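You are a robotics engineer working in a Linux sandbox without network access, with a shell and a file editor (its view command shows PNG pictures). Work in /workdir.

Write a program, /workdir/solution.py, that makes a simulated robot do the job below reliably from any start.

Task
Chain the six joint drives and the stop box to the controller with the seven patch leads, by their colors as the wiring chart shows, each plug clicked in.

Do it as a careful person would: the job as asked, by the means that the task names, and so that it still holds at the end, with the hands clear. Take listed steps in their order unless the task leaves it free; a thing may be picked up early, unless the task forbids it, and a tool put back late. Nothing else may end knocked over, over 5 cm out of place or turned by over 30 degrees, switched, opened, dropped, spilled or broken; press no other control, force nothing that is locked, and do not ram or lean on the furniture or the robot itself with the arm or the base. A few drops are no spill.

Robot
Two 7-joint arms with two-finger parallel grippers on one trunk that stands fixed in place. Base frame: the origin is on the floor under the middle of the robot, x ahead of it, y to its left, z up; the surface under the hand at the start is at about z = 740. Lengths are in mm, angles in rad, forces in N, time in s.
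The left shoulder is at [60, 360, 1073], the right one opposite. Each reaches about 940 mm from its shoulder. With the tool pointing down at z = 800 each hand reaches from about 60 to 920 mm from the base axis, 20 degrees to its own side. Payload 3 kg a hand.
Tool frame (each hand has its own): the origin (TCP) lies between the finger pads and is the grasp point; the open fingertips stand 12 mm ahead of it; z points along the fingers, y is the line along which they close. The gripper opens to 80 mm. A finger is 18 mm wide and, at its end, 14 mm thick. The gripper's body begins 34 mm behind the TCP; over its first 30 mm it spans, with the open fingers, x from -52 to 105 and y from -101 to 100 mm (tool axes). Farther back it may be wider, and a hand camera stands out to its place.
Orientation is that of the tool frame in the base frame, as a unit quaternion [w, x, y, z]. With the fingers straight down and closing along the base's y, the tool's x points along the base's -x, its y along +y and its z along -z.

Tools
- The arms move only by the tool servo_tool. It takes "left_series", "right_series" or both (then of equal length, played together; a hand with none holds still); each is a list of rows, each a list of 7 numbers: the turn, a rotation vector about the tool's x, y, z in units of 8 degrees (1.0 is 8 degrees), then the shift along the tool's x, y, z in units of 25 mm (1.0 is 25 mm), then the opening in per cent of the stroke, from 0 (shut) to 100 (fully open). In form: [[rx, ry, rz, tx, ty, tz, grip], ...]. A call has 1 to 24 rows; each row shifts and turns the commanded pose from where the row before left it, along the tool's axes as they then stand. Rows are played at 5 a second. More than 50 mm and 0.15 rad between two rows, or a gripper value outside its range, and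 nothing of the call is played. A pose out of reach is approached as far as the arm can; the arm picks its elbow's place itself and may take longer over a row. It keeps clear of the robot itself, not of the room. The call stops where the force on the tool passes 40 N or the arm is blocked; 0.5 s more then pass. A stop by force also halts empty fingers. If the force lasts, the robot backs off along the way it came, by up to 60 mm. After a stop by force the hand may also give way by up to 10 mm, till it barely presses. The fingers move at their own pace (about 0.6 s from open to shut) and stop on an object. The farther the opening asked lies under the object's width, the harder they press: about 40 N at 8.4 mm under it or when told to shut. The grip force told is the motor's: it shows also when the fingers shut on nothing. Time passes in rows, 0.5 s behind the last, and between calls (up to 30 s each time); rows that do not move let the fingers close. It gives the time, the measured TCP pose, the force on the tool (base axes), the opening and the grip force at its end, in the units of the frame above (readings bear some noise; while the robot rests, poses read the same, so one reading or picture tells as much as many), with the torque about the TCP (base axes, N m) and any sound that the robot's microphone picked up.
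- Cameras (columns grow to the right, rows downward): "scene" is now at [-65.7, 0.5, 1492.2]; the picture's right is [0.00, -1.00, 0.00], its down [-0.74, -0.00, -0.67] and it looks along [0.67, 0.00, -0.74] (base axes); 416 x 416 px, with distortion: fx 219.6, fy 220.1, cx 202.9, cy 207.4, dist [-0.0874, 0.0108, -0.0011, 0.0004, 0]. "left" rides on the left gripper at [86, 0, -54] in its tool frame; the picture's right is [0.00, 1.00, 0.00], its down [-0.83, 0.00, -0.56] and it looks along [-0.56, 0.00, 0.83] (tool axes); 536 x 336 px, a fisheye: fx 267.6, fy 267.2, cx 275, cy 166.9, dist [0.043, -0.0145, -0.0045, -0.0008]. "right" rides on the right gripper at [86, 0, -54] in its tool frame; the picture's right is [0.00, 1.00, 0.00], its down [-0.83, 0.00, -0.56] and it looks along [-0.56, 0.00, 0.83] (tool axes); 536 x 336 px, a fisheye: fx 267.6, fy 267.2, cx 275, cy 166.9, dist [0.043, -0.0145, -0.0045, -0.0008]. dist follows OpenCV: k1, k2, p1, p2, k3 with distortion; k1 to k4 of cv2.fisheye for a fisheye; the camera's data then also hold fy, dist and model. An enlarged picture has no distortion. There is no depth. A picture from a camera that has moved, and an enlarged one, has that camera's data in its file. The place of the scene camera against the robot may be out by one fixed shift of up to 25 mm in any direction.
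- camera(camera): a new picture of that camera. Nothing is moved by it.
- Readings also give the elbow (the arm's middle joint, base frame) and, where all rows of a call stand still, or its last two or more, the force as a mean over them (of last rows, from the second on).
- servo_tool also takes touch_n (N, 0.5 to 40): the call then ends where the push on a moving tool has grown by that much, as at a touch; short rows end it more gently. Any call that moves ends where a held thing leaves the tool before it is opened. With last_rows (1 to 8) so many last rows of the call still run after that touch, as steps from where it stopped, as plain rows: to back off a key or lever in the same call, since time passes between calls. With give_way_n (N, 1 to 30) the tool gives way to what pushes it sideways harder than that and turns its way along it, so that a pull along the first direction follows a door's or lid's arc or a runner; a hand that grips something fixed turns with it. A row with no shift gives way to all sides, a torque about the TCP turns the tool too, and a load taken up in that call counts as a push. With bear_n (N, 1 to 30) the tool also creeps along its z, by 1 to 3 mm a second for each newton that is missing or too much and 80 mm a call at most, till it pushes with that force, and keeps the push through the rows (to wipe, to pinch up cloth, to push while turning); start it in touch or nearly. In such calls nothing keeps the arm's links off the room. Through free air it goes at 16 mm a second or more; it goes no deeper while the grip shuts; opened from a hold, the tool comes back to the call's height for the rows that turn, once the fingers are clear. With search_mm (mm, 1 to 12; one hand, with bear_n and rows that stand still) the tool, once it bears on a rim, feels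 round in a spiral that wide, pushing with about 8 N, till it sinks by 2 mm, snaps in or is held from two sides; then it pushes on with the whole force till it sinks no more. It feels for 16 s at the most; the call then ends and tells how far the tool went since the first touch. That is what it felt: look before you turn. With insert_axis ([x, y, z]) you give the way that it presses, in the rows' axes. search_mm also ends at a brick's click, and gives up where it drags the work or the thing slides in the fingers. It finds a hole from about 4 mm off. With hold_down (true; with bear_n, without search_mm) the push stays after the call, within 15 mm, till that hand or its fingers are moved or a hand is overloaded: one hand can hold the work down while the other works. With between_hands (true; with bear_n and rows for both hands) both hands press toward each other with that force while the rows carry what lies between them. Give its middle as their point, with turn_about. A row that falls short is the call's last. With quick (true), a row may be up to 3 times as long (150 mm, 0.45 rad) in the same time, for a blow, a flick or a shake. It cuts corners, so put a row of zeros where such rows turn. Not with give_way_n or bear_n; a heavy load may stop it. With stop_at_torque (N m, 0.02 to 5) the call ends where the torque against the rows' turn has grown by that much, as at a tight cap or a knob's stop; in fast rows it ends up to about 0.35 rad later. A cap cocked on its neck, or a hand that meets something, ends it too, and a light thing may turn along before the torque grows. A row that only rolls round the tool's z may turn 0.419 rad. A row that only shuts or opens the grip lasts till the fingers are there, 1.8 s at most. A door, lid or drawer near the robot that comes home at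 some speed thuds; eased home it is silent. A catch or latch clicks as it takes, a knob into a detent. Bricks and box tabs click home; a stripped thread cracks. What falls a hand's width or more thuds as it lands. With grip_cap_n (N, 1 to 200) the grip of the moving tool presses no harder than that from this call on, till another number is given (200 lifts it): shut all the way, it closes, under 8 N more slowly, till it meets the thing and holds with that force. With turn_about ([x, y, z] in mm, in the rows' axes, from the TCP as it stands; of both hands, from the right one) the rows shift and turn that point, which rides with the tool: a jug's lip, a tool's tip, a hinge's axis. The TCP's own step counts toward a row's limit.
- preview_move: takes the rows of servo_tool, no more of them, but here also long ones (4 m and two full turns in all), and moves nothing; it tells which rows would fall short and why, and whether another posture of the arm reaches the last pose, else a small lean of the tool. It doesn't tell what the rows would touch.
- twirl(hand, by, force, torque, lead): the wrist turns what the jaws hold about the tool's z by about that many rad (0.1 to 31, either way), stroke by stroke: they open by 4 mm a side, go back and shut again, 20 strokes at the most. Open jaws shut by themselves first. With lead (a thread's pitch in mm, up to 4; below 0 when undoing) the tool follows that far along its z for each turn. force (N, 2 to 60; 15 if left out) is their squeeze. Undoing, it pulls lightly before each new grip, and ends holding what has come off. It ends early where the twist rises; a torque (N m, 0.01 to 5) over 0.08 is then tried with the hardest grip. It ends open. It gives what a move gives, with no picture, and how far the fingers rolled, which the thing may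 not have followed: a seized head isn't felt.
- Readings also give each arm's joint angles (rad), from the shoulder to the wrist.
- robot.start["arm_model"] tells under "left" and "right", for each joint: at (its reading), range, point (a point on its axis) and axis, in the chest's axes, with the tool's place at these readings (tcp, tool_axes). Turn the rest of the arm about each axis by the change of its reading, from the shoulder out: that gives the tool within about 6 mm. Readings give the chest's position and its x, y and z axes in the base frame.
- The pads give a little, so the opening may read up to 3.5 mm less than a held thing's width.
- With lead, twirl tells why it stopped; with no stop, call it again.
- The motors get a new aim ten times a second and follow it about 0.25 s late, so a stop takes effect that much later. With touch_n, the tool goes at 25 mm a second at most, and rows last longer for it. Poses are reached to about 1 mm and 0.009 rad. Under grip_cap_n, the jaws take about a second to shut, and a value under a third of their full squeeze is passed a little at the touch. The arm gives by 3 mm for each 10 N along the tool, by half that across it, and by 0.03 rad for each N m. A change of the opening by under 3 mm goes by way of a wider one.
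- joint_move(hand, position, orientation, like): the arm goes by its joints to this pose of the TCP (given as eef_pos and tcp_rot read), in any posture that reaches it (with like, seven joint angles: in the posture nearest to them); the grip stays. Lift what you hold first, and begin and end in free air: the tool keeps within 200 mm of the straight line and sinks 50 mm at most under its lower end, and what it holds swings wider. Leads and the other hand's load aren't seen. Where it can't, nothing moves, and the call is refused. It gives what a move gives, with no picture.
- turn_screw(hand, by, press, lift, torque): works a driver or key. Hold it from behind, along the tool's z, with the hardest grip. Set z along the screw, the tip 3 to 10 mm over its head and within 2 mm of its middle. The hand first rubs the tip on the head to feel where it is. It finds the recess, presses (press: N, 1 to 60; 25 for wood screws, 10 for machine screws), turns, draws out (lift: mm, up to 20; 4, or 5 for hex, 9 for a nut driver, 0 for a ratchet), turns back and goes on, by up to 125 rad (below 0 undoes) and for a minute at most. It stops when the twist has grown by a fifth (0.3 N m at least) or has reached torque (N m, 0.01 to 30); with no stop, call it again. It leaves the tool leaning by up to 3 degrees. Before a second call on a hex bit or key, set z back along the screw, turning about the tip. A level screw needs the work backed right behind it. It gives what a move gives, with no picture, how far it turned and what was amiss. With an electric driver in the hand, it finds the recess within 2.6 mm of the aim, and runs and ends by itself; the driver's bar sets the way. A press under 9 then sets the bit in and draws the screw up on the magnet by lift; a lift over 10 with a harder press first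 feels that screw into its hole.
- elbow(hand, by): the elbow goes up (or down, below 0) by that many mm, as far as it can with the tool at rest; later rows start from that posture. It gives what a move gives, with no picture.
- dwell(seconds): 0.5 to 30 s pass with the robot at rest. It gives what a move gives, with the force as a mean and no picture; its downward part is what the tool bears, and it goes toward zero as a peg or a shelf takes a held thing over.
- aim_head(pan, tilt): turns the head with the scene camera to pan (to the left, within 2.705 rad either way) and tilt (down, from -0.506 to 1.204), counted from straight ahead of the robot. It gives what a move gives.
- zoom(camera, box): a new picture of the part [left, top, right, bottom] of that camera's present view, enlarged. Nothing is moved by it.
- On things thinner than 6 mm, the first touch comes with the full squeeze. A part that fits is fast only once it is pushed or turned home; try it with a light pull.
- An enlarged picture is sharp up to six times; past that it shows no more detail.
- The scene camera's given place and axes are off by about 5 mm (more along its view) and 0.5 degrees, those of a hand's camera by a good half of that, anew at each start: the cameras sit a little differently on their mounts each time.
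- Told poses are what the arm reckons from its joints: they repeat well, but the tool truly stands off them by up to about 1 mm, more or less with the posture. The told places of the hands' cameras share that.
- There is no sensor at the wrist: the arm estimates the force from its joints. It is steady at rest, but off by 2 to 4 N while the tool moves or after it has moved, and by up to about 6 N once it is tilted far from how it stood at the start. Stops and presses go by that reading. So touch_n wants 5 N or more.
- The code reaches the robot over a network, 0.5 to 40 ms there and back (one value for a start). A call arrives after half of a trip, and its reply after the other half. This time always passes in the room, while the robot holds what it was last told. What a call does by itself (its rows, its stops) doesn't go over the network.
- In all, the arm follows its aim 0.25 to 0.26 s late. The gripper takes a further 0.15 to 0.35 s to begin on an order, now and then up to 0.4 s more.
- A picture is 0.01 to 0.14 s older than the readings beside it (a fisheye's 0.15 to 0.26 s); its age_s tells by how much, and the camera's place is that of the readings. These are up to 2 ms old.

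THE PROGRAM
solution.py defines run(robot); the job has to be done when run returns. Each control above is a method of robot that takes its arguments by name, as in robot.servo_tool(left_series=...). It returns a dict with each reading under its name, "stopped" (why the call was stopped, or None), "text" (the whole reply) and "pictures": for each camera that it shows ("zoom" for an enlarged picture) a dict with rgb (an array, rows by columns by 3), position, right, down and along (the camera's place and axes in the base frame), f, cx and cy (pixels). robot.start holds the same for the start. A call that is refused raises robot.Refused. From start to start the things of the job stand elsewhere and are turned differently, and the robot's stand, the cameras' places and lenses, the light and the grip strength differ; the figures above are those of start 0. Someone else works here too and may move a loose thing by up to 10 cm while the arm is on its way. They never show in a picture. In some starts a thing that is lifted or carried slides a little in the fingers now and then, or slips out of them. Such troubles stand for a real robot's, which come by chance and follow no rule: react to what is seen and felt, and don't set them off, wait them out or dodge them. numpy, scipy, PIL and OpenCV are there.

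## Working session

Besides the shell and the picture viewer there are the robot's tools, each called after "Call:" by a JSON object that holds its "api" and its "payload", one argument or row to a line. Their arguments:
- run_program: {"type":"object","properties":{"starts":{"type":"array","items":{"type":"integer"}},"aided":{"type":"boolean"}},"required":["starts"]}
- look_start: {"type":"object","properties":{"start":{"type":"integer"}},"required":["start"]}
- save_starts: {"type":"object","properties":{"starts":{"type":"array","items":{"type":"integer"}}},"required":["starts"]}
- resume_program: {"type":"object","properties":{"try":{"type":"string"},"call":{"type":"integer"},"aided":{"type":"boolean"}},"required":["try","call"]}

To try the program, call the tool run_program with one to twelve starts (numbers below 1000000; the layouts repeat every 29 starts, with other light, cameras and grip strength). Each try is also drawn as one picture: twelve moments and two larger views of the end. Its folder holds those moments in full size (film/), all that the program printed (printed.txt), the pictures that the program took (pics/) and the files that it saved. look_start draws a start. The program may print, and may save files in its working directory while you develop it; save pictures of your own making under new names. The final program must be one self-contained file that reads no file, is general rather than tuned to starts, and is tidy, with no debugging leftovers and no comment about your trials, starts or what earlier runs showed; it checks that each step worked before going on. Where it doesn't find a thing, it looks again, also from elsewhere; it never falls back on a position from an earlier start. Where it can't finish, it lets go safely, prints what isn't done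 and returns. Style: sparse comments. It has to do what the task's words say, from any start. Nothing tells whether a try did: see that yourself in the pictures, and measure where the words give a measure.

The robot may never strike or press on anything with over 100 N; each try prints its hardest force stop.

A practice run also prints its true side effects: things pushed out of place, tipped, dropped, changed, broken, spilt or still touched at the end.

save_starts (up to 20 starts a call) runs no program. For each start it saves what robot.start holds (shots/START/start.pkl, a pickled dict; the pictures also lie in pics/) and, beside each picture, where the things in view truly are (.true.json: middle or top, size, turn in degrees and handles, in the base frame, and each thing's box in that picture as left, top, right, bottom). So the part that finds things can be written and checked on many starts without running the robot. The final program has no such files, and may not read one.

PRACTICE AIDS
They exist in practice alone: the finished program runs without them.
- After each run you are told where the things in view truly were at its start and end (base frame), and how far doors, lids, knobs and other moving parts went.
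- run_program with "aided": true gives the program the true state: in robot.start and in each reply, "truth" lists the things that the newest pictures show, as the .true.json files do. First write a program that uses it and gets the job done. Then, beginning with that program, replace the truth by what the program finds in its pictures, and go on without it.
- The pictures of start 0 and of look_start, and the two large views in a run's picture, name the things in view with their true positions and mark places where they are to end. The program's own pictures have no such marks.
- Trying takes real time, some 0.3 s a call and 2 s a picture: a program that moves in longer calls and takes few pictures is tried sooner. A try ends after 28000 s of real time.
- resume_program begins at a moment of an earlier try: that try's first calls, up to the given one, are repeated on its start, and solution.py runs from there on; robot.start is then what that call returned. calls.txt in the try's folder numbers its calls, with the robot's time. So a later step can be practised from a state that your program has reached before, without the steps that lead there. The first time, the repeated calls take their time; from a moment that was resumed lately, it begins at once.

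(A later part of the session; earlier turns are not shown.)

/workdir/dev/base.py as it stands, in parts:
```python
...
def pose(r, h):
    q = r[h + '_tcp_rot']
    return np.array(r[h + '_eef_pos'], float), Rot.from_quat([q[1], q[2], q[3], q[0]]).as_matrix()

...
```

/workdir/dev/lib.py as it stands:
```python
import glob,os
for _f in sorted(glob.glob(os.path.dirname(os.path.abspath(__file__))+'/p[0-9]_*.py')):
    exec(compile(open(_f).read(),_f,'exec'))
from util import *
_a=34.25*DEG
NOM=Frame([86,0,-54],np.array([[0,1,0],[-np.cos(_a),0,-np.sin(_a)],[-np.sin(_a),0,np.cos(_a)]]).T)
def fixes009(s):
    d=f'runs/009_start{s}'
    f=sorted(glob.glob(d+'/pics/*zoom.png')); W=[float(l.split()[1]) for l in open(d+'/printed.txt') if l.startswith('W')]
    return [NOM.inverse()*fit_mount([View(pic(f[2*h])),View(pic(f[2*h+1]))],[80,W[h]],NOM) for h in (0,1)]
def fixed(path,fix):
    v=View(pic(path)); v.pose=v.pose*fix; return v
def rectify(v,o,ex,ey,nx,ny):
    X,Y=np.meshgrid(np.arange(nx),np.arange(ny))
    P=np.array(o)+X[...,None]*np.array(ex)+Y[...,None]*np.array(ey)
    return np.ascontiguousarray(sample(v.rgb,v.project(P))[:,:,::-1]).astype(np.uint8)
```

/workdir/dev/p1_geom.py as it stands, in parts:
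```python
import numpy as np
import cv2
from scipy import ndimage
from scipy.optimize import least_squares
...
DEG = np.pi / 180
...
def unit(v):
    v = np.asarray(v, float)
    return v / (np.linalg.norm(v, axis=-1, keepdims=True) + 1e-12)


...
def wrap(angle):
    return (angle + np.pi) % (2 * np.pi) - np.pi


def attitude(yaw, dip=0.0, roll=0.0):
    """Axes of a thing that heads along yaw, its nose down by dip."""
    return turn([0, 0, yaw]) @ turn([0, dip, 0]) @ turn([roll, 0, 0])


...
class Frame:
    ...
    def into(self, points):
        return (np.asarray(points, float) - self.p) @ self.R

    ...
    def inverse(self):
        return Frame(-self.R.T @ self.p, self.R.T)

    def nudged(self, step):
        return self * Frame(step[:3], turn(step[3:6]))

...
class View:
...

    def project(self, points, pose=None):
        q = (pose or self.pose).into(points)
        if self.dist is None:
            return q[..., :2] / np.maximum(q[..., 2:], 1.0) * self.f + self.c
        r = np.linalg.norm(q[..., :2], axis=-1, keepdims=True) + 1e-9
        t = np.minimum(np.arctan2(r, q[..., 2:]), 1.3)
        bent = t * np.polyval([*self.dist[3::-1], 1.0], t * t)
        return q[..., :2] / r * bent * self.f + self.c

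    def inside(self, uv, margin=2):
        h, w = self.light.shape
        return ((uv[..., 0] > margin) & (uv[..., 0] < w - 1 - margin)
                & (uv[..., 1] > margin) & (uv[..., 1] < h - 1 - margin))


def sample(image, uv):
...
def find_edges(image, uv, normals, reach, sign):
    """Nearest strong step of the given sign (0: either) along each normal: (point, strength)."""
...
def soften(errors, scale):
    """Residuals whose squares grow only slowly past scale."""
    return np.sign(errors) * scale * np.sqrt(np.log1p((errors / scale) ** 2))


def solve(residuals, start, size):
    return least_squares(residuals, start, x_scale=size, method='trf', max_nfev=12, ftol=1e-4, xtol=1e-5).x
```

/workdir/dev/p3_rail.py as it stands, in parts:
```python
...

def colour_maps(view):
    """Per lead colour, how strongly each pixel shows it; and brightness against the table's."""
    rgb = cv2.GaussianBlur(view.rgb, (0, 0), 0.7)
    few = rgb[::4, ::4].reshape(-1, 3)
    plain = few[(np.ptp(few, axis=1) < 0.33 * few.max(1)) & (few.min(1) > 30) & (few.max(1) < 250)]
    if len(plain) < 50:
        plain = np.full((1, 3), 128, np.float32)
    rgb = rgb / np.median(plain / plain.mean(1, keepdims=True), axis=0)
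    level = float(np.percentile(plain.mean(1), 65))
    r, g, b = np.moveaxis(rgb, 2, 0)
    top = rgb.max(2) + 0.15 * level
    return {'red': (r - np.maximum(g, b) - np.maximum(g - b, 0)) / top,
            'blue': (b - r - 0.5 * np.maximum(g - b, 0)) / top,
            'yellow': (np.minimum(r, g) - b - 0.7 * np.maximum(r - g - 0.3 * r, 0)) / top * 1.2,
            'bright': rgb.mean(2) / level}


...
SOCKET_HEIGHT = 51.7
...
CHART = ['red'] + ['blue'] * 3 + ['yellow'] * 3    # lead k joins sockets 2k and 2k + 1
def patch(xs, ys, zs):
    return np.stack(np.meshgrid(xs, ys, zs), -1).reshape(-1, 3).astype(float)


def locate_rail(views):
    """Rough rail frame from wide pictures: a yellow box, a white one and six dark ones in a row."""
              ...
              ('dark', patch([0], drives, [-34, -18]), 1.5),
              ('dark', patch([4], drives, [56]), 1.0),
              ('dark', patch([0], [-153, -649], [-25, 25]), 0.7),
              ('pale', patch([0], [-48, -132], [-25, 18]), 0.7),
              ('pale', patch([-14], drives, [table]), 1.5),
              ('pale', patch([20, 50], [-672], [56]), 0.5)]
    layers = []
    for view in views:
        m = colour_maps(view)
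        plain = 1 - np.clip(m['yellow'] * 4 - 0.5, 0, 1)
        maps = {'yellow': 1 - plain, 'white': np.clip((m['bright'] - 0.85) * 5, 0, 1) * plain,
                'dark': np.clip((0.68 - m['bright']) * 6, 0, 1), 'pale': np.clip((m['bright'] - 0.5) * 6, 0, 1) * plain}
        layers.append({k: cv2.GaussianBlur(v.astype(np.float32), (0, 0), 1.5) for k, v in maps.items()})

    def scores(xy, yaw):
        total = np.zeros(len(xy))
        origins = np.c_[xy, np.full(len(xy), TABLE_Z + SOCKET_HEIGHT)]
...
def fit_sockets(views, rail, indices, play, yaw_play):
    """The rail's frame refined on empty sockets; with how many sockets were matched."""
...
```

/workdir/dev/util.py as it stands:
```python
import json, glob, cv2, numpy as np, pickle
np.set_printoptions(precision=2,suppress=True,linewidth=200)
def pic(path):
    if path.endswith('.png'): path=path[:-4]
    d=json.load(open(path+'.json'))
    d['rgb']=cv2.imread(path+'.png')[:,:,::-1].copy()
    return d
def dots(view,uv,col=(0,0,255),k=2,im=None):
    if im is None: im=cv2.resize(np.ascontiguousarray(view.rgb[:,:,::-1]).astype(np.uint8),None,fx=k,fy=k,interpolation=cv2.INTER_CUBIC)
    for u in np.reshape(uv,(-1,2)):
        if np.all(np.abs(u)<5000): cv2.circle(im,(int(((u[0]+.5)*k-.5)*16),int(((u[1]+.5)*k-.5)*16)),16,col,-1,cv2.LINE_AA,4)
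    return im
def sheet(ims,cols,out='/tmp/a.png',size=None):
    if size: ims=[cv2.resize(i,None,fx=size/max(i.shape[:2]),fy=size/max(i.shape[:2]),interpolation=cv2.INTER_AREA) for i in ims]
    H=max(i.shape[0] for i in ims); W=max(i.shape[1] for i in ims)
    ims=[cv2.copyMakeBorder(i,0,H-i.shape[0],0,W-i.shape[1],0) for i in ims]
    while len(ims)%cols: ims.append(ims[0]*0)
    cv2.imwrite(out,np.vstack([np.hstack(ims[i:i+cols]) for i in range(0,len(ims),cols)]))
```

View /tmp/a.png

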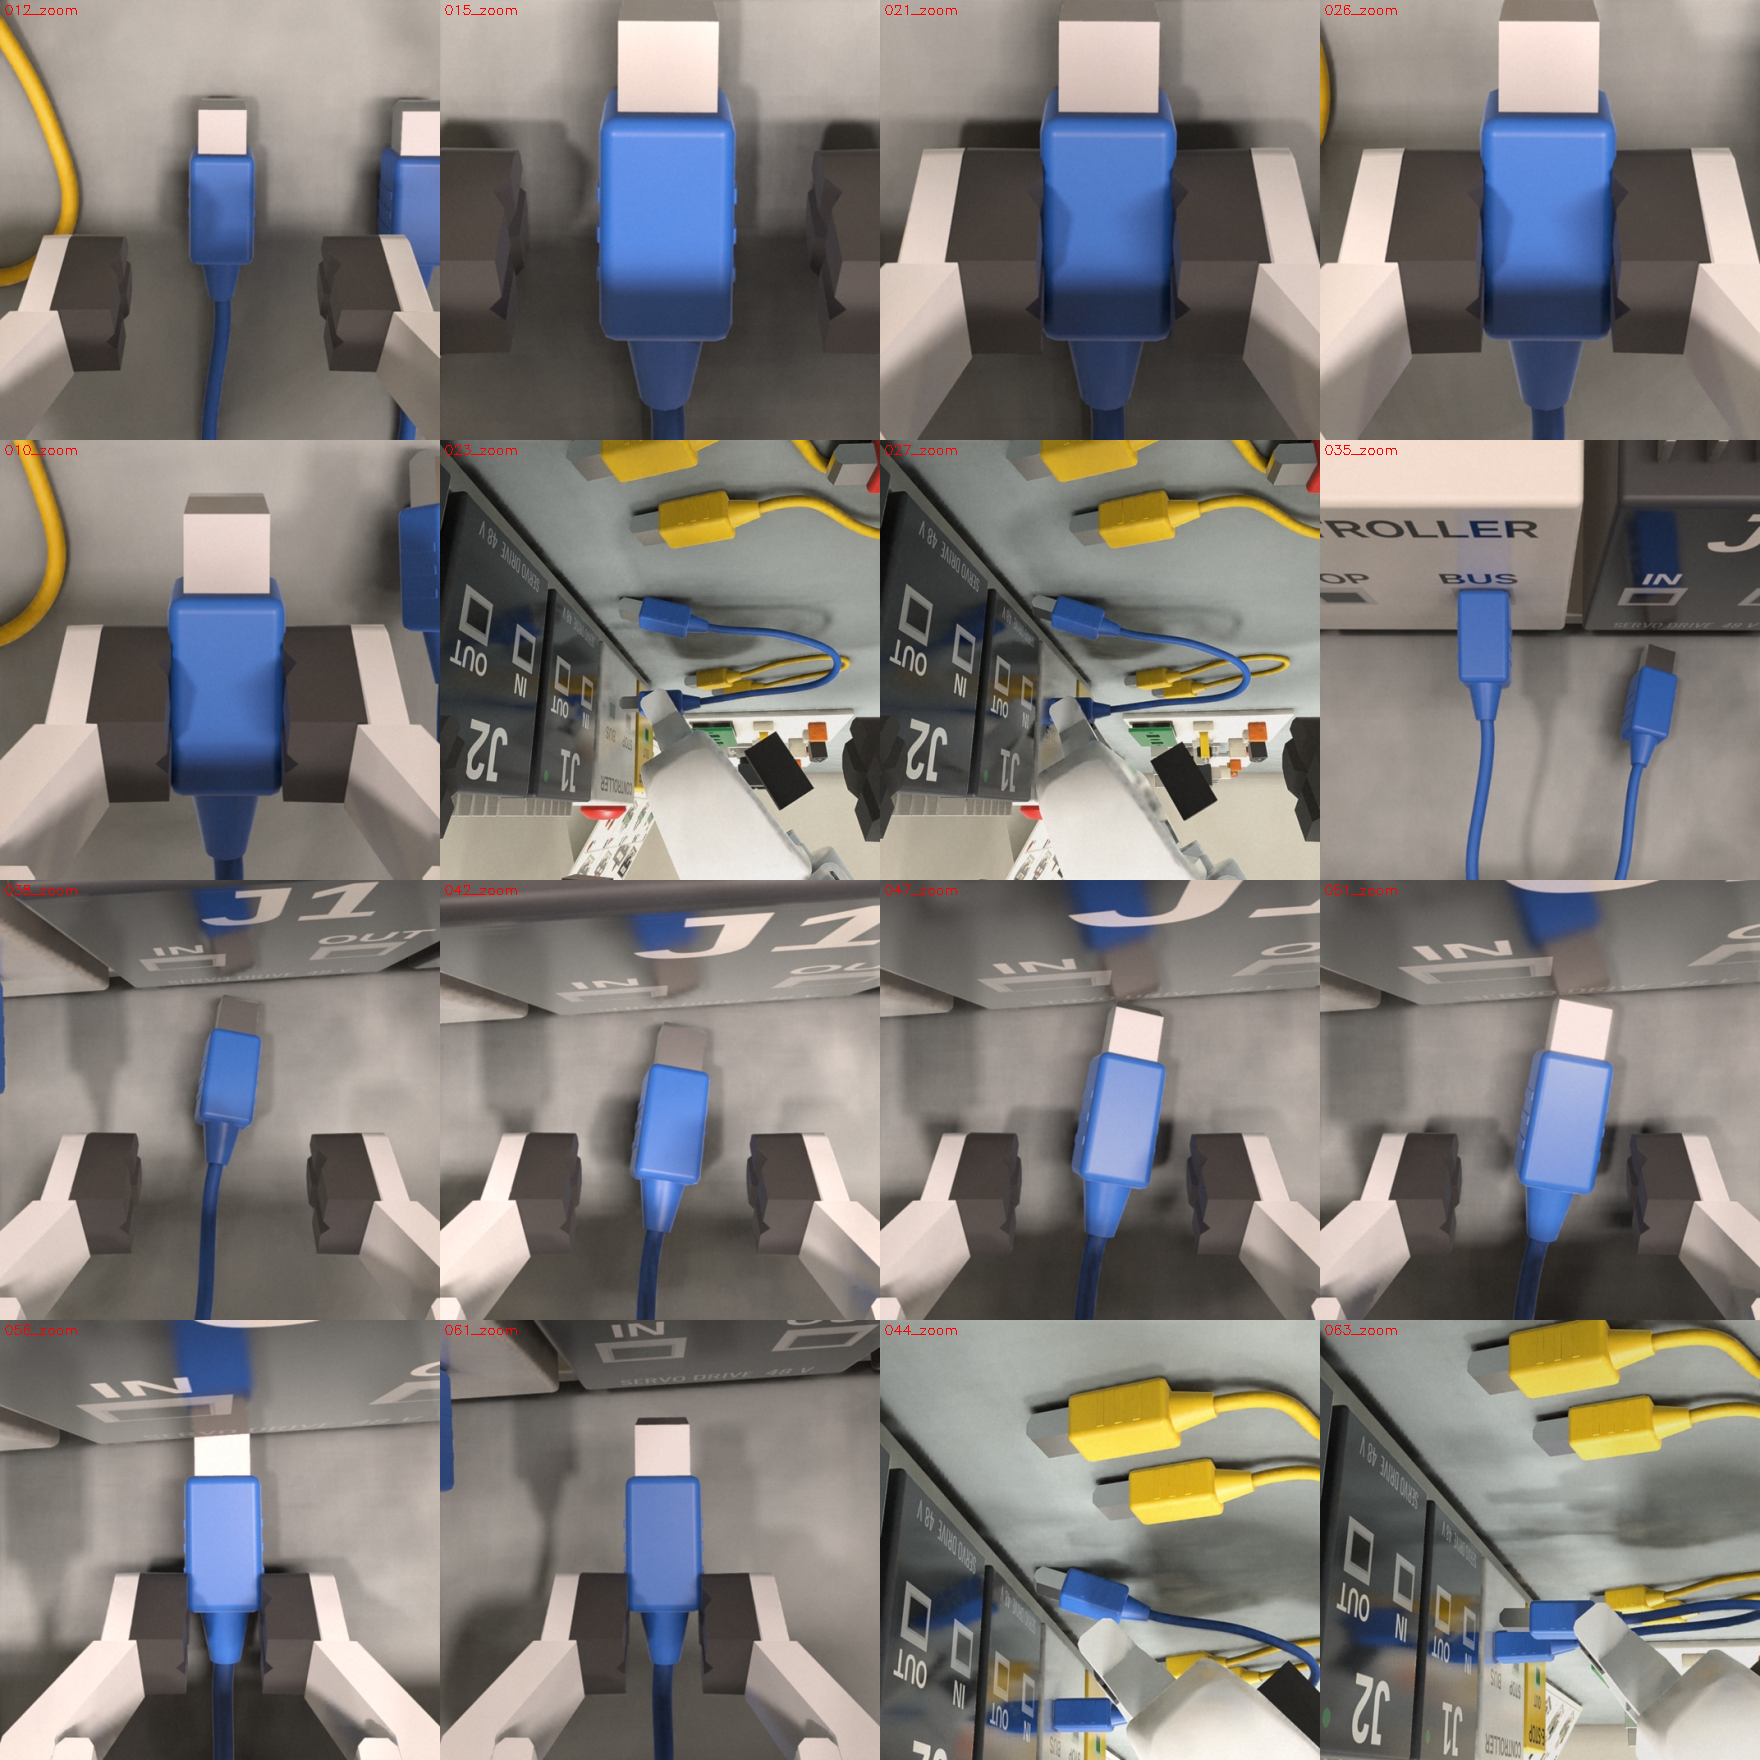

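```bash
cd /workdir; cat > dev/p4_plugs.py <<'EOF'


# ---------------------------------------------------------------- solids
# A box is (frame, low corner, high corner).

def hidden(eye, points, boxes):
    """Which points the boxes hide from the eye."""
    result = np.zeros(points.shape[:-1], bool)
    for frame, low, high in boxes:
        start = frame.into(eye)
        way = frame.into(points) - start + 1e-9
        a, b = (np.array(low) - start) / way, (np.array(high) - start) / way
        enter, leave = np.minimum(a, b).max(-1), np.maximum(a, b).min(-1)
        result |= (enter < leave) & (enter < 1) & (leave > 0)
    return result


def clearance(points, boxes):
    """The least distance from the points to the boxes; below 0 inside."""
    least = np.inf
    for frame, low, high in boxes:
        local = frame.into(points)
        gap = np.maximum(np.array(low) - local, local - np.array(high))
        least = min(least, (np.linalg.norm(np.maximum(gap, 0), axis=-1) + np.minimum(gap.max(-1), 0)).min())
    return least


def module_boxes(rail):
    return [(rail, [0, -660, -40], [72, -140, 56]), (rail, [6, -660, 0], [72, -140, 62.5]),
            (rail, [0, -141, -40], [72, -39, 56]), (rail, [0, -40, -40], [72, 31, 47]),
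            (rail, [14, -18, 0], [56, 18, 70]), (rail, [12, -670, -60], [72, 40, 0])]


def finger_boxes(tcp, width):
    boxes = [(tcp, [-25, -102, -70], [22, 102, -33])]
    for s in (1, -1):
        for (x, near, far, z0, z1) in ((9, -0.3, 14.5, -6, 12.3), (10.5, 4, 20, -22, -6), (11, 4, 27, -34, -18)):
            ys = sorted([s * (width / 2 + near), s * (width / 2 + far)])
            boxes.append((tcp, [-x, ys[0], z0], [x, ys[1], z1]))
    return boxes


# ---------------------------------------------------------------- plugs
# A plug's frame: origin in the middle of its coloured body, x toward the tip, y across its wider side.

TIP, BOOT_END, PLUG_WIDTH, CABLE_LENGTH = 26.0, -26.0, 16.0, 180.0


def plug_solids():
    ball = unit(patch([0, 1, 2], [0, 1, 2], [0, 1, 2])[1:])
    body = np.vstack([s * ([11.0, 6.0, 5.0] + 2.0 * ball) for s in patch([-1, 1], [-1, 1], [-1, 1])])
    angles = np.arange(16) * np.pi / 8
    ring = np.c_[0 * angles, np.cos(angles), np.sin(angles)]
    boot = np.vstack([ring * 5.0 + [-13, 0, 0], ring * 3.0 + [BOOT_END, 0, 0]])
    metal = np.vstack([patch([13, 24], [-6, 6], [-4.3, 4.3]), patch([TIP], [-5, 5], [-3, 3])])
    return body, boot, metal


SOLIDS = plug_solids()


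def outline(view, plug, solid, count):
    """Points of a convex solid that lie on its outline, their outward normals, and a test for 'within'."""
    uv = view.project(plug.out(solid)).astype(np.float32)
    loop = cv2.convexHull(uv, returnPoints=False).ravel()
    loop = np.r_[loop, loop[0]]
    steps = np.diff(uv[loop], axis=0)
    normals = unit(steps)[:, ::-1] * [1, -1]
    normals *= np.sign(np.sum((uv[loop[:-1]] - uv.mean(0)) * normals))
    length = np.r_[0, np.cumsum(np.linalg.norm(steps, axis=1))]
    at = (np.arange(count) + 0.5) / count * length[-1]
    points = np.stack([np.interp(at, length, c) for c in solid[loop].T], 1)

    def depth_within(q):
        return -np.sum((q[:, None] - uv[loop[:-1]]) * normals, 2).max(1)

    return points, normals[np.searchsorted(length, at) - 1], depth_within


def colour_outline(view, plug, boxes):
    """Where a plug's colour should end in a picture: points of the plug and the ways out of the colour."""
    (body, body_n, in_body), (boot, boot_n, in_boot), (metal, metal_n, in_metal) = (
        outline(view, plug, solid, count) for solid, count in zip(SOLIDS, (110, 50, 60)))
    eye = plug.into(view.pose.p)
    px = view.f[0] / np.linalg.norm(eye)
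    body_uv, boot_uv, metal_uv = (view.project(plug.out(p)) for p in (body, boot, metal))
    from_ahead = eye[0] > 13
    keep = np.r_[(in_boot(body_uv) < -0.4 * px) & ~(from_ahead & (in_metal(body_uv) > -0.3 * px)),
                 (in_body(boot_uv) < -0.6 * px) & (boot[:, 0] > BOOT_END + 0.5),
                 from_ahead & (in_body(metal_uv) > 0.4 * px)]
    points, normals = np.vstack([body, boot, metal])[keep], np.vstack([body_n, boot_n, -metal_n])[keep]
    seen = view.inside(view.project(plug.out(points)), 4) & ~hidden(view.pose.p, plug.out(points), boxes)
    return points[seen], normals[seen], px


def fit_plug(view, colour, guess, spread, boxes, reach=4.0):
    """A plug's pose from its outline, near the guess by spread; with the share of the outline that fits."""
    image, x, spread = view.colours[colour], np.zeros(6), np.array(spread, float)
    for reach in (reach, reach, 2.5, 1.5, 0.8, 0.5):
        points, n, px = colour_outline(view, guess.nudged(x), boxes)
        if len(points) < 30:
            return guess, 0.0
        q, strength = find_edges(image, view.project(guess.nudged(x).out(points)), n, max(reach * px, 1.5), -1)
        ok = strength > 0.018
        scale = max(reach * px / 3, 0.7)

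        def errors(x):
            return np.sum((view.project(guess.nudged(x).out(points[ok])) - q[ok]) * n[ok], 1)

        x = solve(lambda x: np.r_[soften(errors(x), scale) / (2.5 * scale), x / spread], x, [1] * 3 + [0.03] * 3)
    return guess.nudged(x), np.sum(np.abs(errors(x)) < max(0.45 * px, 1.0)) / len(points)


class Top:
    """What one picture shows of the table, seen from above in the rail's frame."""
    CELL = 1.5

    def __init__(self, view, rail, boxes, low, high, height=7.0):
        self.rail, self.low, self.z = rail, np.array(low, float), height - SOCKET_HEIGHT
        xs, ys = (np.arange(a, b, self.CELL) for a, b in zip(low, high))
        self.grid = np.stack(np.meshgrid(xs, ys), -1)
        world = rail.out(np.dstack([self.grid, np.full(self.grid.shape[:2], self.z)]))
        uv = view.project(world)
        self.eye = rail.into(view.pose.p)
        blind = hidden(view.pose.p, world[::2, ::2], boxes).repeat(2, 0).repeat(2, 1)[:len(ys), :len(xs)]
        self.seen = view.inside(uv) & ~blind
        self.maps = {c: (np.clip((sample(view.colours[c], uv) - 0.14) / 0.2, 0, 1) * self.seen).astype(np.float32)
                     for c in set(CHART)}
        self.maps['seen'] = self.seen.astype(np.float32)
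        self.maps['bright'] = sample(view.colours['bright'], uv)

    def at(self, name, xy):
        return sample(self.maps[name], (np.asarray(xy) - self.low) / self.CELL)

    def slant(self, xy):
        return (xy - self.eye[:2]) / (self.eye[2] - self.z)

    def plugs(self, colour):
        """(score, middle, heading) of what looks like a plug, best first."""
        thick = cv2.distanceTransform((self.maps[colour] > 0.5).astype(np.uint8), cv2.DIST_L2, 5) * self.CELL
        body = cv2.GaussianBlur(thick, (0, 0), 4 / self.CELL)
        peaks = (body == ndimage.maximum_filter(body, 9)) & (thick > 4.4) & (thick < 17)
        yaws = np.arange(-np.pi, np.pi, 4 * DEG)
        axes = np.array([attitude(yaw)[:2, :2].T for yaw in yaws])
        shifts = patch(np.arange(-6, 6.1, 1.5), np.arange(-6, 6.1, 1.5), [0])[:, :2]
        # Each part: points, the way out of the plug there, how far its height shifts them, weight.
        parts = [(patch([-11, -5, 0, 5, 11], [-6, 0, 6], [0]), (0, 0), 0, 1.0),
                 (patch([-17, -21, -25, -29], [0], [0]), (0, 0), 0, 0.5),
                 (patch([15.5, 18, 23], [-4, 4], [0]), (1, 0), 6, -0.6)]
        for s in (1, -1):
            parts += [(patch([-11, -5, 0, 5, 11], [10.5 * s], [0]), (0, s), 7, -0.3),
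                      (patch([-17, -22], [7.5 * s], [0]), (-1, 0), 7, -0.2)]
        found = []
        for middle in self.grid[peaks][np.argsort(-body[peaks])[:24]]:
            score = 0.0
            for points, way, height, weight in parts:
                way = np.array(way) @ axes
                bulge = way * height * np.abs(way @ self.slant(middle))[:, None]
                xy = middle + shifts[:, None, None] + (points[:, :2] @ axes + bulge[:, None])
                score = score + weight * self.at(colour, xy).mean(-1)
            near = np.exp((score - score.max()) / 0.02)
            i, j = np.unravel_index(score.argmax(), score.shape)
            near *= np.abs(wrap(yaws - yaws[j])) < 0.5
            near /= near.sum()
            found.append((score.max() / 1.5, middle + near.sum(1) @ shifts, yaws[j] + near.sum(0) @ wrap(yaws - yaws[j])))
        kept = []
        for plug in sorted(found, key=lambda f: -f[0]):
            if plug[0] > 0.55 and all(np.linalg.norm(plug[1] - k[1]) > 13 for k in kept):
                kept.append(plug)
        return kept

    def trace(self, colour, middle, heading):
        """The cable that leaves a plug, as points 4 mm apart."""
        name = colour + ' ridge'
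        if name not in self.maps:
            self.maps[name] = cv2.GaussianBlur(self.maps[colour] + 0.25 * ~self.seen, (0, 0), 1.2).astype(np.float32)
        paths = (middle + BOOT_END * attitude(heading)[:2, 0])[None, None]
        ways, scores = np.array([heading + np.pi]), np.zeros(1)
        bends = np.array([-0.42, -0.26, -0.12, 0, 0.12, 0.26, 0.42])
        for _ in range(int(CABLE_LENGTH / 4)):
            new_ways = (ways[:, None] + bends).ravel()
            parent = np.repeat(np.arange(len(ways)), len(bends))
            ends = paths[parent, -1] + 4 * np.c_[np.cos(new_ways), np.sin(new_ways)]
            new_scores = (scores[:, None] - 1.2 * bends ** 2).ravel() + self.at(name, ends)
            order = np.argsort(-new_scores)
            keys = np.round(np.c_[ends / 1.5, new_ways / 0.15][order]) @ [1e6, 1e3, 1]
            best = order[np.sort(np.unique(keys, return_index=True)[1])[:120]]
            paths = np.concatenate([paths[parent[best]], ends[best, None]], 1)
            ways, scores = new_ways[best], new_scores[best]
        return paths[0]
EOF
python3 - <<'EOF'
import re
s=open('/workdir/dev/p1_geom.py').read()
s=s.replace("import numpy as np\nimport cv2\n","from functools import cached_property\n\nimport cv2\nimport numpy as np\n")
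s=s.replace('''    def project(self, points, pose=None):''','''    @cached_property
    def colours(self):
        return {name: np.asarray(m, np.float32) for name, m in colour_maps(self.rgb).items()}

    def project(self, points, pose=None):''')
open('/workdir/dev/p1_geom.py','w').write(s)
s=open('/workdir/dev/p3_rail.py').read()
s=s.replace("def colour_maps(view):","def colour_maps(rgb):").replace("cv2.GaussianBlur(view.rgb, (0, 0), 0.7)","cv2.GaussianBlur(rgb, (0, 0), 0.7)").replace("m = colour_maps(view)","m = view.colours")
open('/workdir/dev/p3_rail.py','w').write(s)
EOF
python3 --version
cat > dev/t_detect.py <<'EOF'
import sys,time; sys.path.insert(0,'dev')
from lib import *
ims=[]
for s in map(int,sys.argv[1:]):
    fx=fixes009(s); d=f'runs/009_start{s}/pics/'
    vs=[fixed(glob.glob(d+'008_left.png')[0],fx[0]),fixed(glob.glob(d+'013_right.png')[0],fx[1])]
    rail,sc=locate_rail(vs); rail,m=fit_sockets(vs,rail,list(range(15)),8,0.02)
    print(s,rail.p,rail.yaw,m)
    for v,f in zip(vs,fx):
        t0=time.time()
        tcp=v.pose*f.inverse()*NOM.inverse()
        top=Top(v,rail,module_boxes(rail)+finger_boxes(tcp,80),[-400,-760],[5,160])
        im=np.dstack([top.maps['blue'],top.maps['yellow'],np.maximum(top.maps['red'],top.maps['yellow'])])*180+50*top.seen[...,None]
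        im=np.ascontiguousarray(im.astype(np.uint8))
        def px(xy): return tuple(int(round(a)) for a in (xy-top.low)/top.CELL)
        out=[]
        for c in ('red','blue','yellow'):
            for score,mid,h in top.plugs(c):
                cv2.line(im,px(mid),px(mid+26*attitude(h)[:2,0]),(255,255,255),1)
                for p in top.trace(c,mid,h): cv2.circle(im,px(p),0,(0,0,0) if c=='yellow' else (0,255,0),1)
                out.append(f'{c[0]}{score:.2f}')
        print('  ',' '.join(out),round(time.time()-t0,1))
        ims.append(np.ascontiguousarray(im.transpose(1,0,2)[::-1,::-1]))
sheet(ims,2)
EOF
python3 dev/t_detect.py 0 24 27 1 4
```

```text
Python 3.13.15
0 [791.97 363.13 790.9 ] 0.0015622959565734294 15
   r0.98 r0.90 b0.99 b0.99 b0.98 b0.96 b0.93 b0.87 y0.99 y0.99 y0.98 y0.97 y0.97 y0.96 y0.57 0.3
   r0.92 r0.85 r0.63 r0.63 r0.61 b1.00 b0.99 b0.98 b0.95 b0.87 y0.97 y0.87 y0.83 y0.69 0.3
24 [744.47 362.82 792.52] -0.0037123685485940757 10
   r1.00 b1.00 b1.00 b0.99 b0.98 y0.99 y0.98 y0.98 y0.98 y0.69 y0.65 y0.56 0.2
   r0.92 r0.86 b0.99 b0.99 b0.79 b0.78 b0.64 y0.99 y0.98 y0.79 y0.76 0.2
27 [742.14 362.46 791.21] 0.0014843911310101706 13
   r1.00 r0.99 b1.00 b0.99 b0.99 b0.95 b0.91 y0.99 y0.99 y0.95 y0.95 y0.92 y0.62 y0.60 0.3
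   r0.82 r0.81 r0.71 r0.55 b0.99 b0.99 b0.85 b0.75 y0.98 y0.98 y0.78 y0.60 0.2
1 [793.58 313.21 791.19] -0.0011694513234653233 15
   r1.00 r1.00 b0.99 b0.99 b0.95 b0.90 b0.89 b0.81 y0.99 y0.97 y0.97 y0.96 y0.87 y0.80 y0.62 0.3
   r0.96 r0.92 r0.59 r0.58 b1.00 b1.00 b1.00 b0.99 b0.95 b0.87 b0.59 y0.99 y0.96 y0.83 y0.79 y0.78 y0.70 y0.66 y0.62 y0.60 0.4
4 [793.5  214.19 791.33] -0.0007357228723631352 15
   r0.96 r0.93 r0.57 b0.99 b0.99 b0.89 b0.86 y1.00 y0.98 y0.97 y0.95 y0.93 y0.79 0.3
   r0.98 r0.96 b1.00 b0.99 b0.99 b0.99 b0.98 b0.97 b0.65 y0.99 y0.99 y0.90 y0.82 y0.67 y0.65 y0.64 y0.62 y0.62 y0.62 0.3
```

View /tmp/a.png

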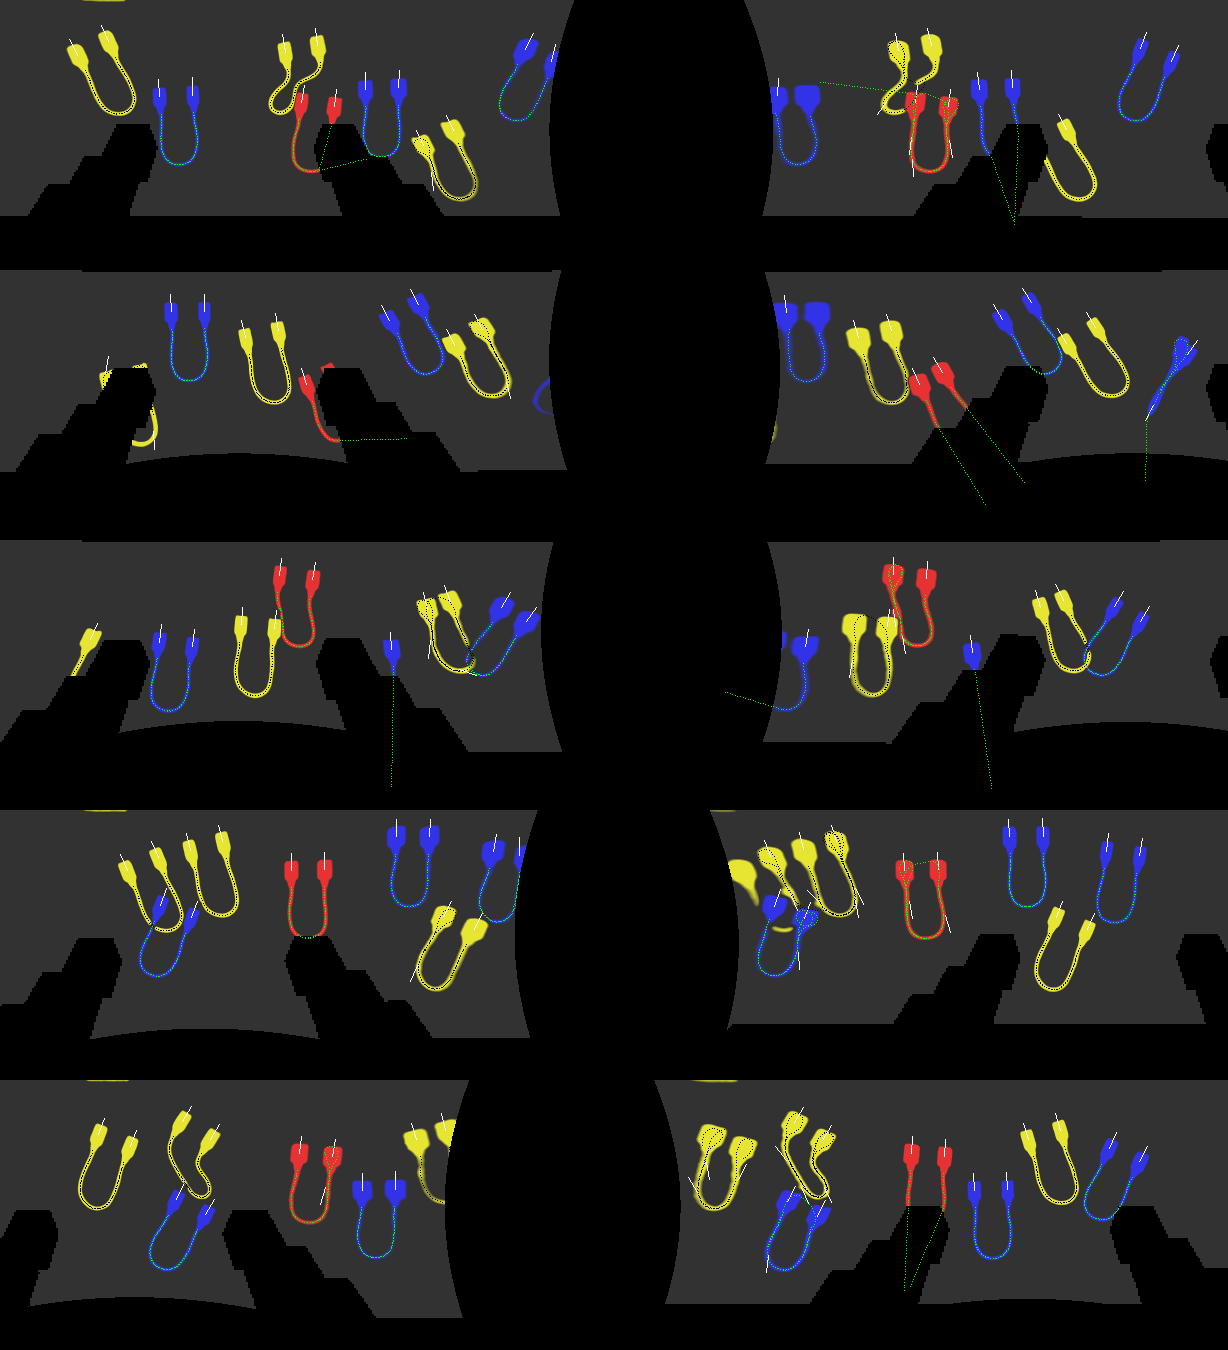

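```bash
cd /workdir; cat runs/005_start0/printed.txt | cut -c1-200; cat runs/006_start0/printed.txt | cut -c1-220 | head -40
cat > dev/t_fit.py <<'EOF'
import sys,time; sys.path.insert(0,'dev')
from lib import *
fx=fixes009(0)[0]
rail=Frame([792.5,362.5,791.7],np.eye(3))
cases=[('005_start0/pics/012_zoom',36,[652,282,747],0,0),('005_start0/pics/015_zoom',36,[652,282,747],0,0),('005_start0/pics/021_zoom',15.1,[652,282,747],0,0),
('008_start0/pics/038_zoom',36,[764,188,752],-14,17),('008_start0/pics/042_zoom',36,[764,188,752],-14,17),('008_start0/pics/047_zoom',36,[767,186,750],-16,9),('008_start0/pics/051_zoom',36,[768,185,748],-14,0),
('008_start0/pics/056_zoom',15.1,[772,189,748],-3,0),('008_start0/pics/061_zoom',15.1,[752,194,790],-3,1),('006_start0/pics/035_zoom',28,[780,249,792],0,0),('006_start0/pics/035_zoom',28,[764,188,752],-14,17)]
ims=[]
for f,w,p,yaw,dip in cases:
    v=fixed('runs/'+f,fx); tcp=v.pose*fx.inverse()*NOM.inverse()
    boxes=finger_boxes(tcp,w)+module_boxes(rail)
    t0=time.time()
    g=Frame(np.array(p)+[1.5,-1.5,0],attitude(yaw*DEG+0.05,dip*DEG-0.05))
    P,q=fit_plug(v,'blue',g,[10,10,10,.3,.3,.3],boxes)
    e=Rotation.from_matrix(P.R).as_euler('ZYX',degrees=True)
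    pts,n,px=colour_outline(v,P,boxes)
    print(f[:3],f[-8:-5],'dp',P.p-p,'dyaw %.1f ddip %.1f roll %.1f'%(e[0]-yaw,e[1]-dip,e[2]),'q %.2f px %.1f t %.2f'%(q,px,time.time()-t0), 'level %.2f'%np.median(sample(v.colours['blue'],v.project(P.out(patch([-8,0,8],[-4,0,4],[7]))))))
    im=dots(v,v.project(P.out(pts)),k=1); im=dots(v,v.project(P.out(SOLIDS[2])),(0,255,0),k=1,im=im)
    ims.append(im)
sheet(ims,4,size=440)
EOF
python3 dev/t_fit.py
```

```text
left to [600. 300. 950.] err [-0.4 -0.6 -0.6] [-0.     0.003  0.001] F [-1.0, -0.4, -0.3] w 80.1 stop None pics [] t 2.9
left to [600. 282. 880.] err [ 0.4 -0.6  0.2] [ 0.001 -0.001  0.003] F [-0.5, 0.3, -0.1] w 80.1 stop None pics [] t 5.8
clock: 5.8
left_eef_pos: [600.4, 281.4, 880.2]
left_tcp_rot: [-0.007, 0.972, 0.024, 0.233]
left_ft_force: [-0.5, 0.3, -0.1]
left_wrist_torque: [-0.09, 0.0, 0.2]
left_width: 80.1
left_gripper_force: 0.0
left_joint angles: [0.141, 0.278, -0.134, 2.396, -1.114, -0.002, -1.957]
left_elbow: [225.1, 348.0, 1354.0]
right_eef_pos: [568.4, -205.6, 1095.7]
right_tcp_rot: [0.0, -0.001, 1.0, 0.0]
right_ft_force: [2.3, -2.5, -1.1]
right_wrist_torque: [0.29, 0.22, -0.03]
right_width: 80.1
right_gripper_force: 0.0
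right_joint angles: [0.206, -0.066, 0.087, 2.082, 0.005, 1.124, 0.29]
right_elbow: [118.0, -341.1, 1393.8]
left joints allow a turn about the tool's z of: [1.745, -5.934]
chest position: [-0.2, 0.1, 1073.1]
chest axes: [[1.0, 0.0, 0.0], [0.0, 1.0, 0.0], [0.0, 0.0, 1.0]]
head pan, tilt: [0.005, 0.833]
right to [600.  60. 800.] err [-0.3  0.3 -0.4] [-0.001  0.003  0.   ] F [1.9, -0.4, -2.3] w 80.1 stop None pics [] t 9.5
clock: 9.5
left_eef_pos: [600.5, 281.9, 880.0]
left_tcp_rot: [-0.008, 0.972, 0.027, 0.233]
left_ft_force: [-0.5, -0.3, -1.4]
left_wrist_torque: [0.18, 0.03, 0.05]
left_width: 80.1
left_gripper_force: 0.0
left_joint angles: [0.138, 0.278, -0.131, 2.396, -1.108, 0.0, -1.96]
left_elbow: [224.9, 348.0, 1354.1]
right_eef_pos: [599.7, 60.3, 799.6]
right_tcp_rot: [0.195, -0.59, 0.769, 0.15]
right_ft_force: [1.9, -0.4, -2.3]
right_wrist_torque: [0.11, 0.15, 0.18]
right_width: 80.1
right_gripper_force: 0.0
right_joint angles: [0.169, 0.801, 0.494, 1.92, 0.12, 0.141, -0.958]
right_elbow: [327.1, -275.1, 1240.9]
right joints allow a turn about the tool's z of: [3.665, -3.491]
chest position: [0.0, 0.2, 1073.1]
chest axes: [[1.0, 0.0001, -0.0001], [-0.0001, 1.0, -0.0001], [0.0001, 0.0001, 1.0]]
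head pan, tilt: [0.005, 0.833]
left to [648.  281.8 796.5] err [-0.7 -1.5  0.1] [-0.001  0.001  0.003] F [-0.6, -0.4, 0.8] w 36.4 stop None pics [] t 11.6
left to [648.  281.8 756.5] err [ 0.5 -0.4 -0.4] [-0.     0.001  0.001] F [0.4, 1.2, 0.4] w 36.4 stop None pics [] t 13.7
left to [648.  281.8 756.5] err [ 0.7 -0.1 -0.6] [-0.     0.001  0.001] F [0.5, 1.1, 0.4] w 15.1 stop None pics [] t 17.4
left to [648.  281.8 797.5] err [ 1.  -0.6  0.1] [0.001 0.001 0.001] F [1.1, 0.7, -0.8] w 15.1 stop None pics [] t 20.6
left to [648.  281.8 856.5] err [-0.1 -0.2 -0.5] [-0.     0.001  0.001] F [-0.6, 0.7, -0.8] w 15.1 stop None pics [] t 24.9
left to [600. 300. 950.] err [-0.2 -0.3 -1. ] [-0.     0.003  0.007] F [-0.7, -0.2, -0.1] w 80.1 stop None pics [] t 2.9
left to [600. 282. 880.] err [ 0.5 -0.9 -0.3] [-0.005 -0.004  0.004] F [-0.4, 0.0, -0.5] w 80.1 stop None pics [] t 5.8
left to [648.  281.8 796.5] err [ 0.2  0.4 -0.6] [-0.002 -0.002  0.   ] F [-0.4, 1.2, -1.2] w 36.4 stop None pics [] t 6.9
left to [648.  281.8 756.5] err [ 0.3 -0.3 -0.7] [-0.002 -0.002  0.   ] F [0.0, 0.8, -0.2] w 36.4 stop None pics [] t 8.0
left to [648.  281.8 756.5] err [ 0.3 -0.2 -0.8] [-0.002 -0.002  0.   ] F [-0.2, 0.7, -0.3] w 15.1 stop None pics [] t 9.7
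left to [648.  281.8 826.5] err [-0.3 -0.1 -1. ] [-0.002 -0.002  0.   ] F [0.5, 0.3, -2.1] w 15.1 stop None pics [] t 11.2
right to [720.  20. 850.] err [ 0.5 -1.2 -0.6] [-0.003  0.003  0.001] F [2.0, -1.8, -2.5] w 80.1 stop None pics [] t 15.1
left to [720.  250.5 797.3] err [ 0.1  0.  -0.1] [0.002 0.005 0.001] F [-1.1, 1.5, -0.1] w 15.1 stop None pics [] t 16.6
left to [757.  250.5 797.3] err [ 0.2 -0.6 -0.8] [0.002 0.005 0.001] F [-0.1, 0.7, -0.1] w 15.1 stop None pics [] t 19.8
clock: 29.0
left_eef_pos: [776.1, 249.4, 800.7]
left_tcp_rot: [-0.003, 0.968, 0.001, 0.25]
left_ft_force: [-3.2, 1.6, -0.2]
left_mean force: [-7.64, 1.32, 0.45]
left_wrist_torque: [-0.13, -0.16, 0.03]
left_width: 15.1
left_gripper_force: 39.8
left_joint angles: [-0.091, 0.834, 0.192, 1.712, -1.026, 0.176, -2.157]
left_elbow: [348.9, 369.7, 1224.8]
right_eef_pos: [720.4, 18.9, 849.7]
right_tcp_rot: [0.208, -0.617, 0.738, 0.175]
right_ft_force: [1.6, -1.0, -2.4]
right_mean force: [1.71, -1.55, -2.17]
right_wrist_torque: [0.16, -0.04, 0.15]
right_width: 80.1
right_gripper_force: 0.1
right_joint angles: [0.084, 0.887, 0.482, 1.548, 0.222, 0.487, -1.229]
right_elbow: [347.0, -298.1, 1216.0]
left joints allow a turn about the tool's z of: [1.571, -5.76]
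the left tool went since the first touch: [12.8, -0.9, 5.1]
chest position: [-0.2, 0.1, 1073.1]
chest axes: [[1.0, 0.0, 0.0], [0.0, 1.0, 0.0], [0.0, 0.0, 1.0]]
head pan, tilt: [0.005, 0.833]
heard: snap
stopped in row 10 (left hand): it sank and bears again, or is held from two sides; the commanded pose is now the measured one
[{'name': 'blue patch lead', 'centre': [704.0, 227.0, 779.0], 'corners': [[674.0, 212.0, 775.0], [741.0, 192.0, 759.0], [756.0, 249.0, 793.0], [679.0, 249.0, 786.0]], 'top_z': 793.0}, {'name': 'blue plug', 'centre': [780
left to [776.1 249.4 800.7] err [ 0.3  0.  -0.1] [0. 0. 0.] F [-0.3, 0.5, 0.0] w 28.1 stop None pics [] t 31.7
left to [756.1 249.4 850.7] err [ 0.4 -0.3 -0.8] [0. 0. 0.] F [0.0, 1.3, -1.0] w 28.1 stop None pics [] t 33.0
left to [690. 230. 860.] err [ 0.8  0.6 -0.4] [-0.     0.004 -0.   ] F [0.2, 1.0, 0.4] w 28.1 stop None pics [] t 34.9
[{'name': 'blue patch lead', 'centre': [704.0, 227.0, 779.0], 'corners': [[674.0, 212.0, 775.0], [741.0, 192.0, 759.0], [756.0, 249.0, 793.0], [679.0, 249.0, 786.0]], 'top_z': 793.0}, {'name': 'blue plug', 'centre': [780
005 012 dp [-0.83  0.26  0.66] dyaw 2.7 ddip 5.9 roll 0.4 q 0.85 px 4.7 t 0.05 level 0.54
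005 015 dp [0.07 0.26 1.32] dyaw 2.6 ddip 3.9 roll 0.4 q 0.92 px 9.4 t 0.05 level 0.58
005 021 dp [0.42 0.19 2.73] dyaw 2.6 ddip 4.9 roll 0.1 q 0.90 px 9.6 t 0.04 level 0.57
008 038 dp [-0.87  0.37  7.53] dyaw 1.9 ddip 3.9 roll 1.1 q 0.90 px 4.1 t 0.05 level 0.59
008 042 dp [-0.52  0.08  7.17] dyaw 2.0 ddip 1.6 roll -0.6 q 0.90 px 4.9 t 0.05 level 0.54
008 047 dp [-0.11  0.69  8.83] dyaw 2.3 ddip -7.3 roll -2.4 q 0.88 px 5.5 t 0.05 level 0.34
008 051 dp [-0.86  1.37  5.65] dyaw 0.1 ddip 0.2 roll 4.0 q 0.96 px 5.8 t 0.05 level 0.35
008 056 dp [-1.29  0.71  0.06] dyaw -0.3 ddip 7.6 roll -2.8 q 0.81 px 5.6 t 0.05 level 0.43
008 061 dp [-1.15  0.84 -1.11] dyaw -0.1 ddip 6.5 roll -0.6 q 0.91 px 5.5 t 0.05 level 0.46
006 035 dp [-2.75  0.27  5.2 ] dyaw 1.0 ddip 7.8 roll 3.9 q 0.93 px 3.7 t 0.05 level 0.55
006 035 dp [-2.5   2.45  7.65] dyaw 2.7 ddip -1.1 roll 3.2 q 0.93 px 3.0 t 0.05 level 0.64
```

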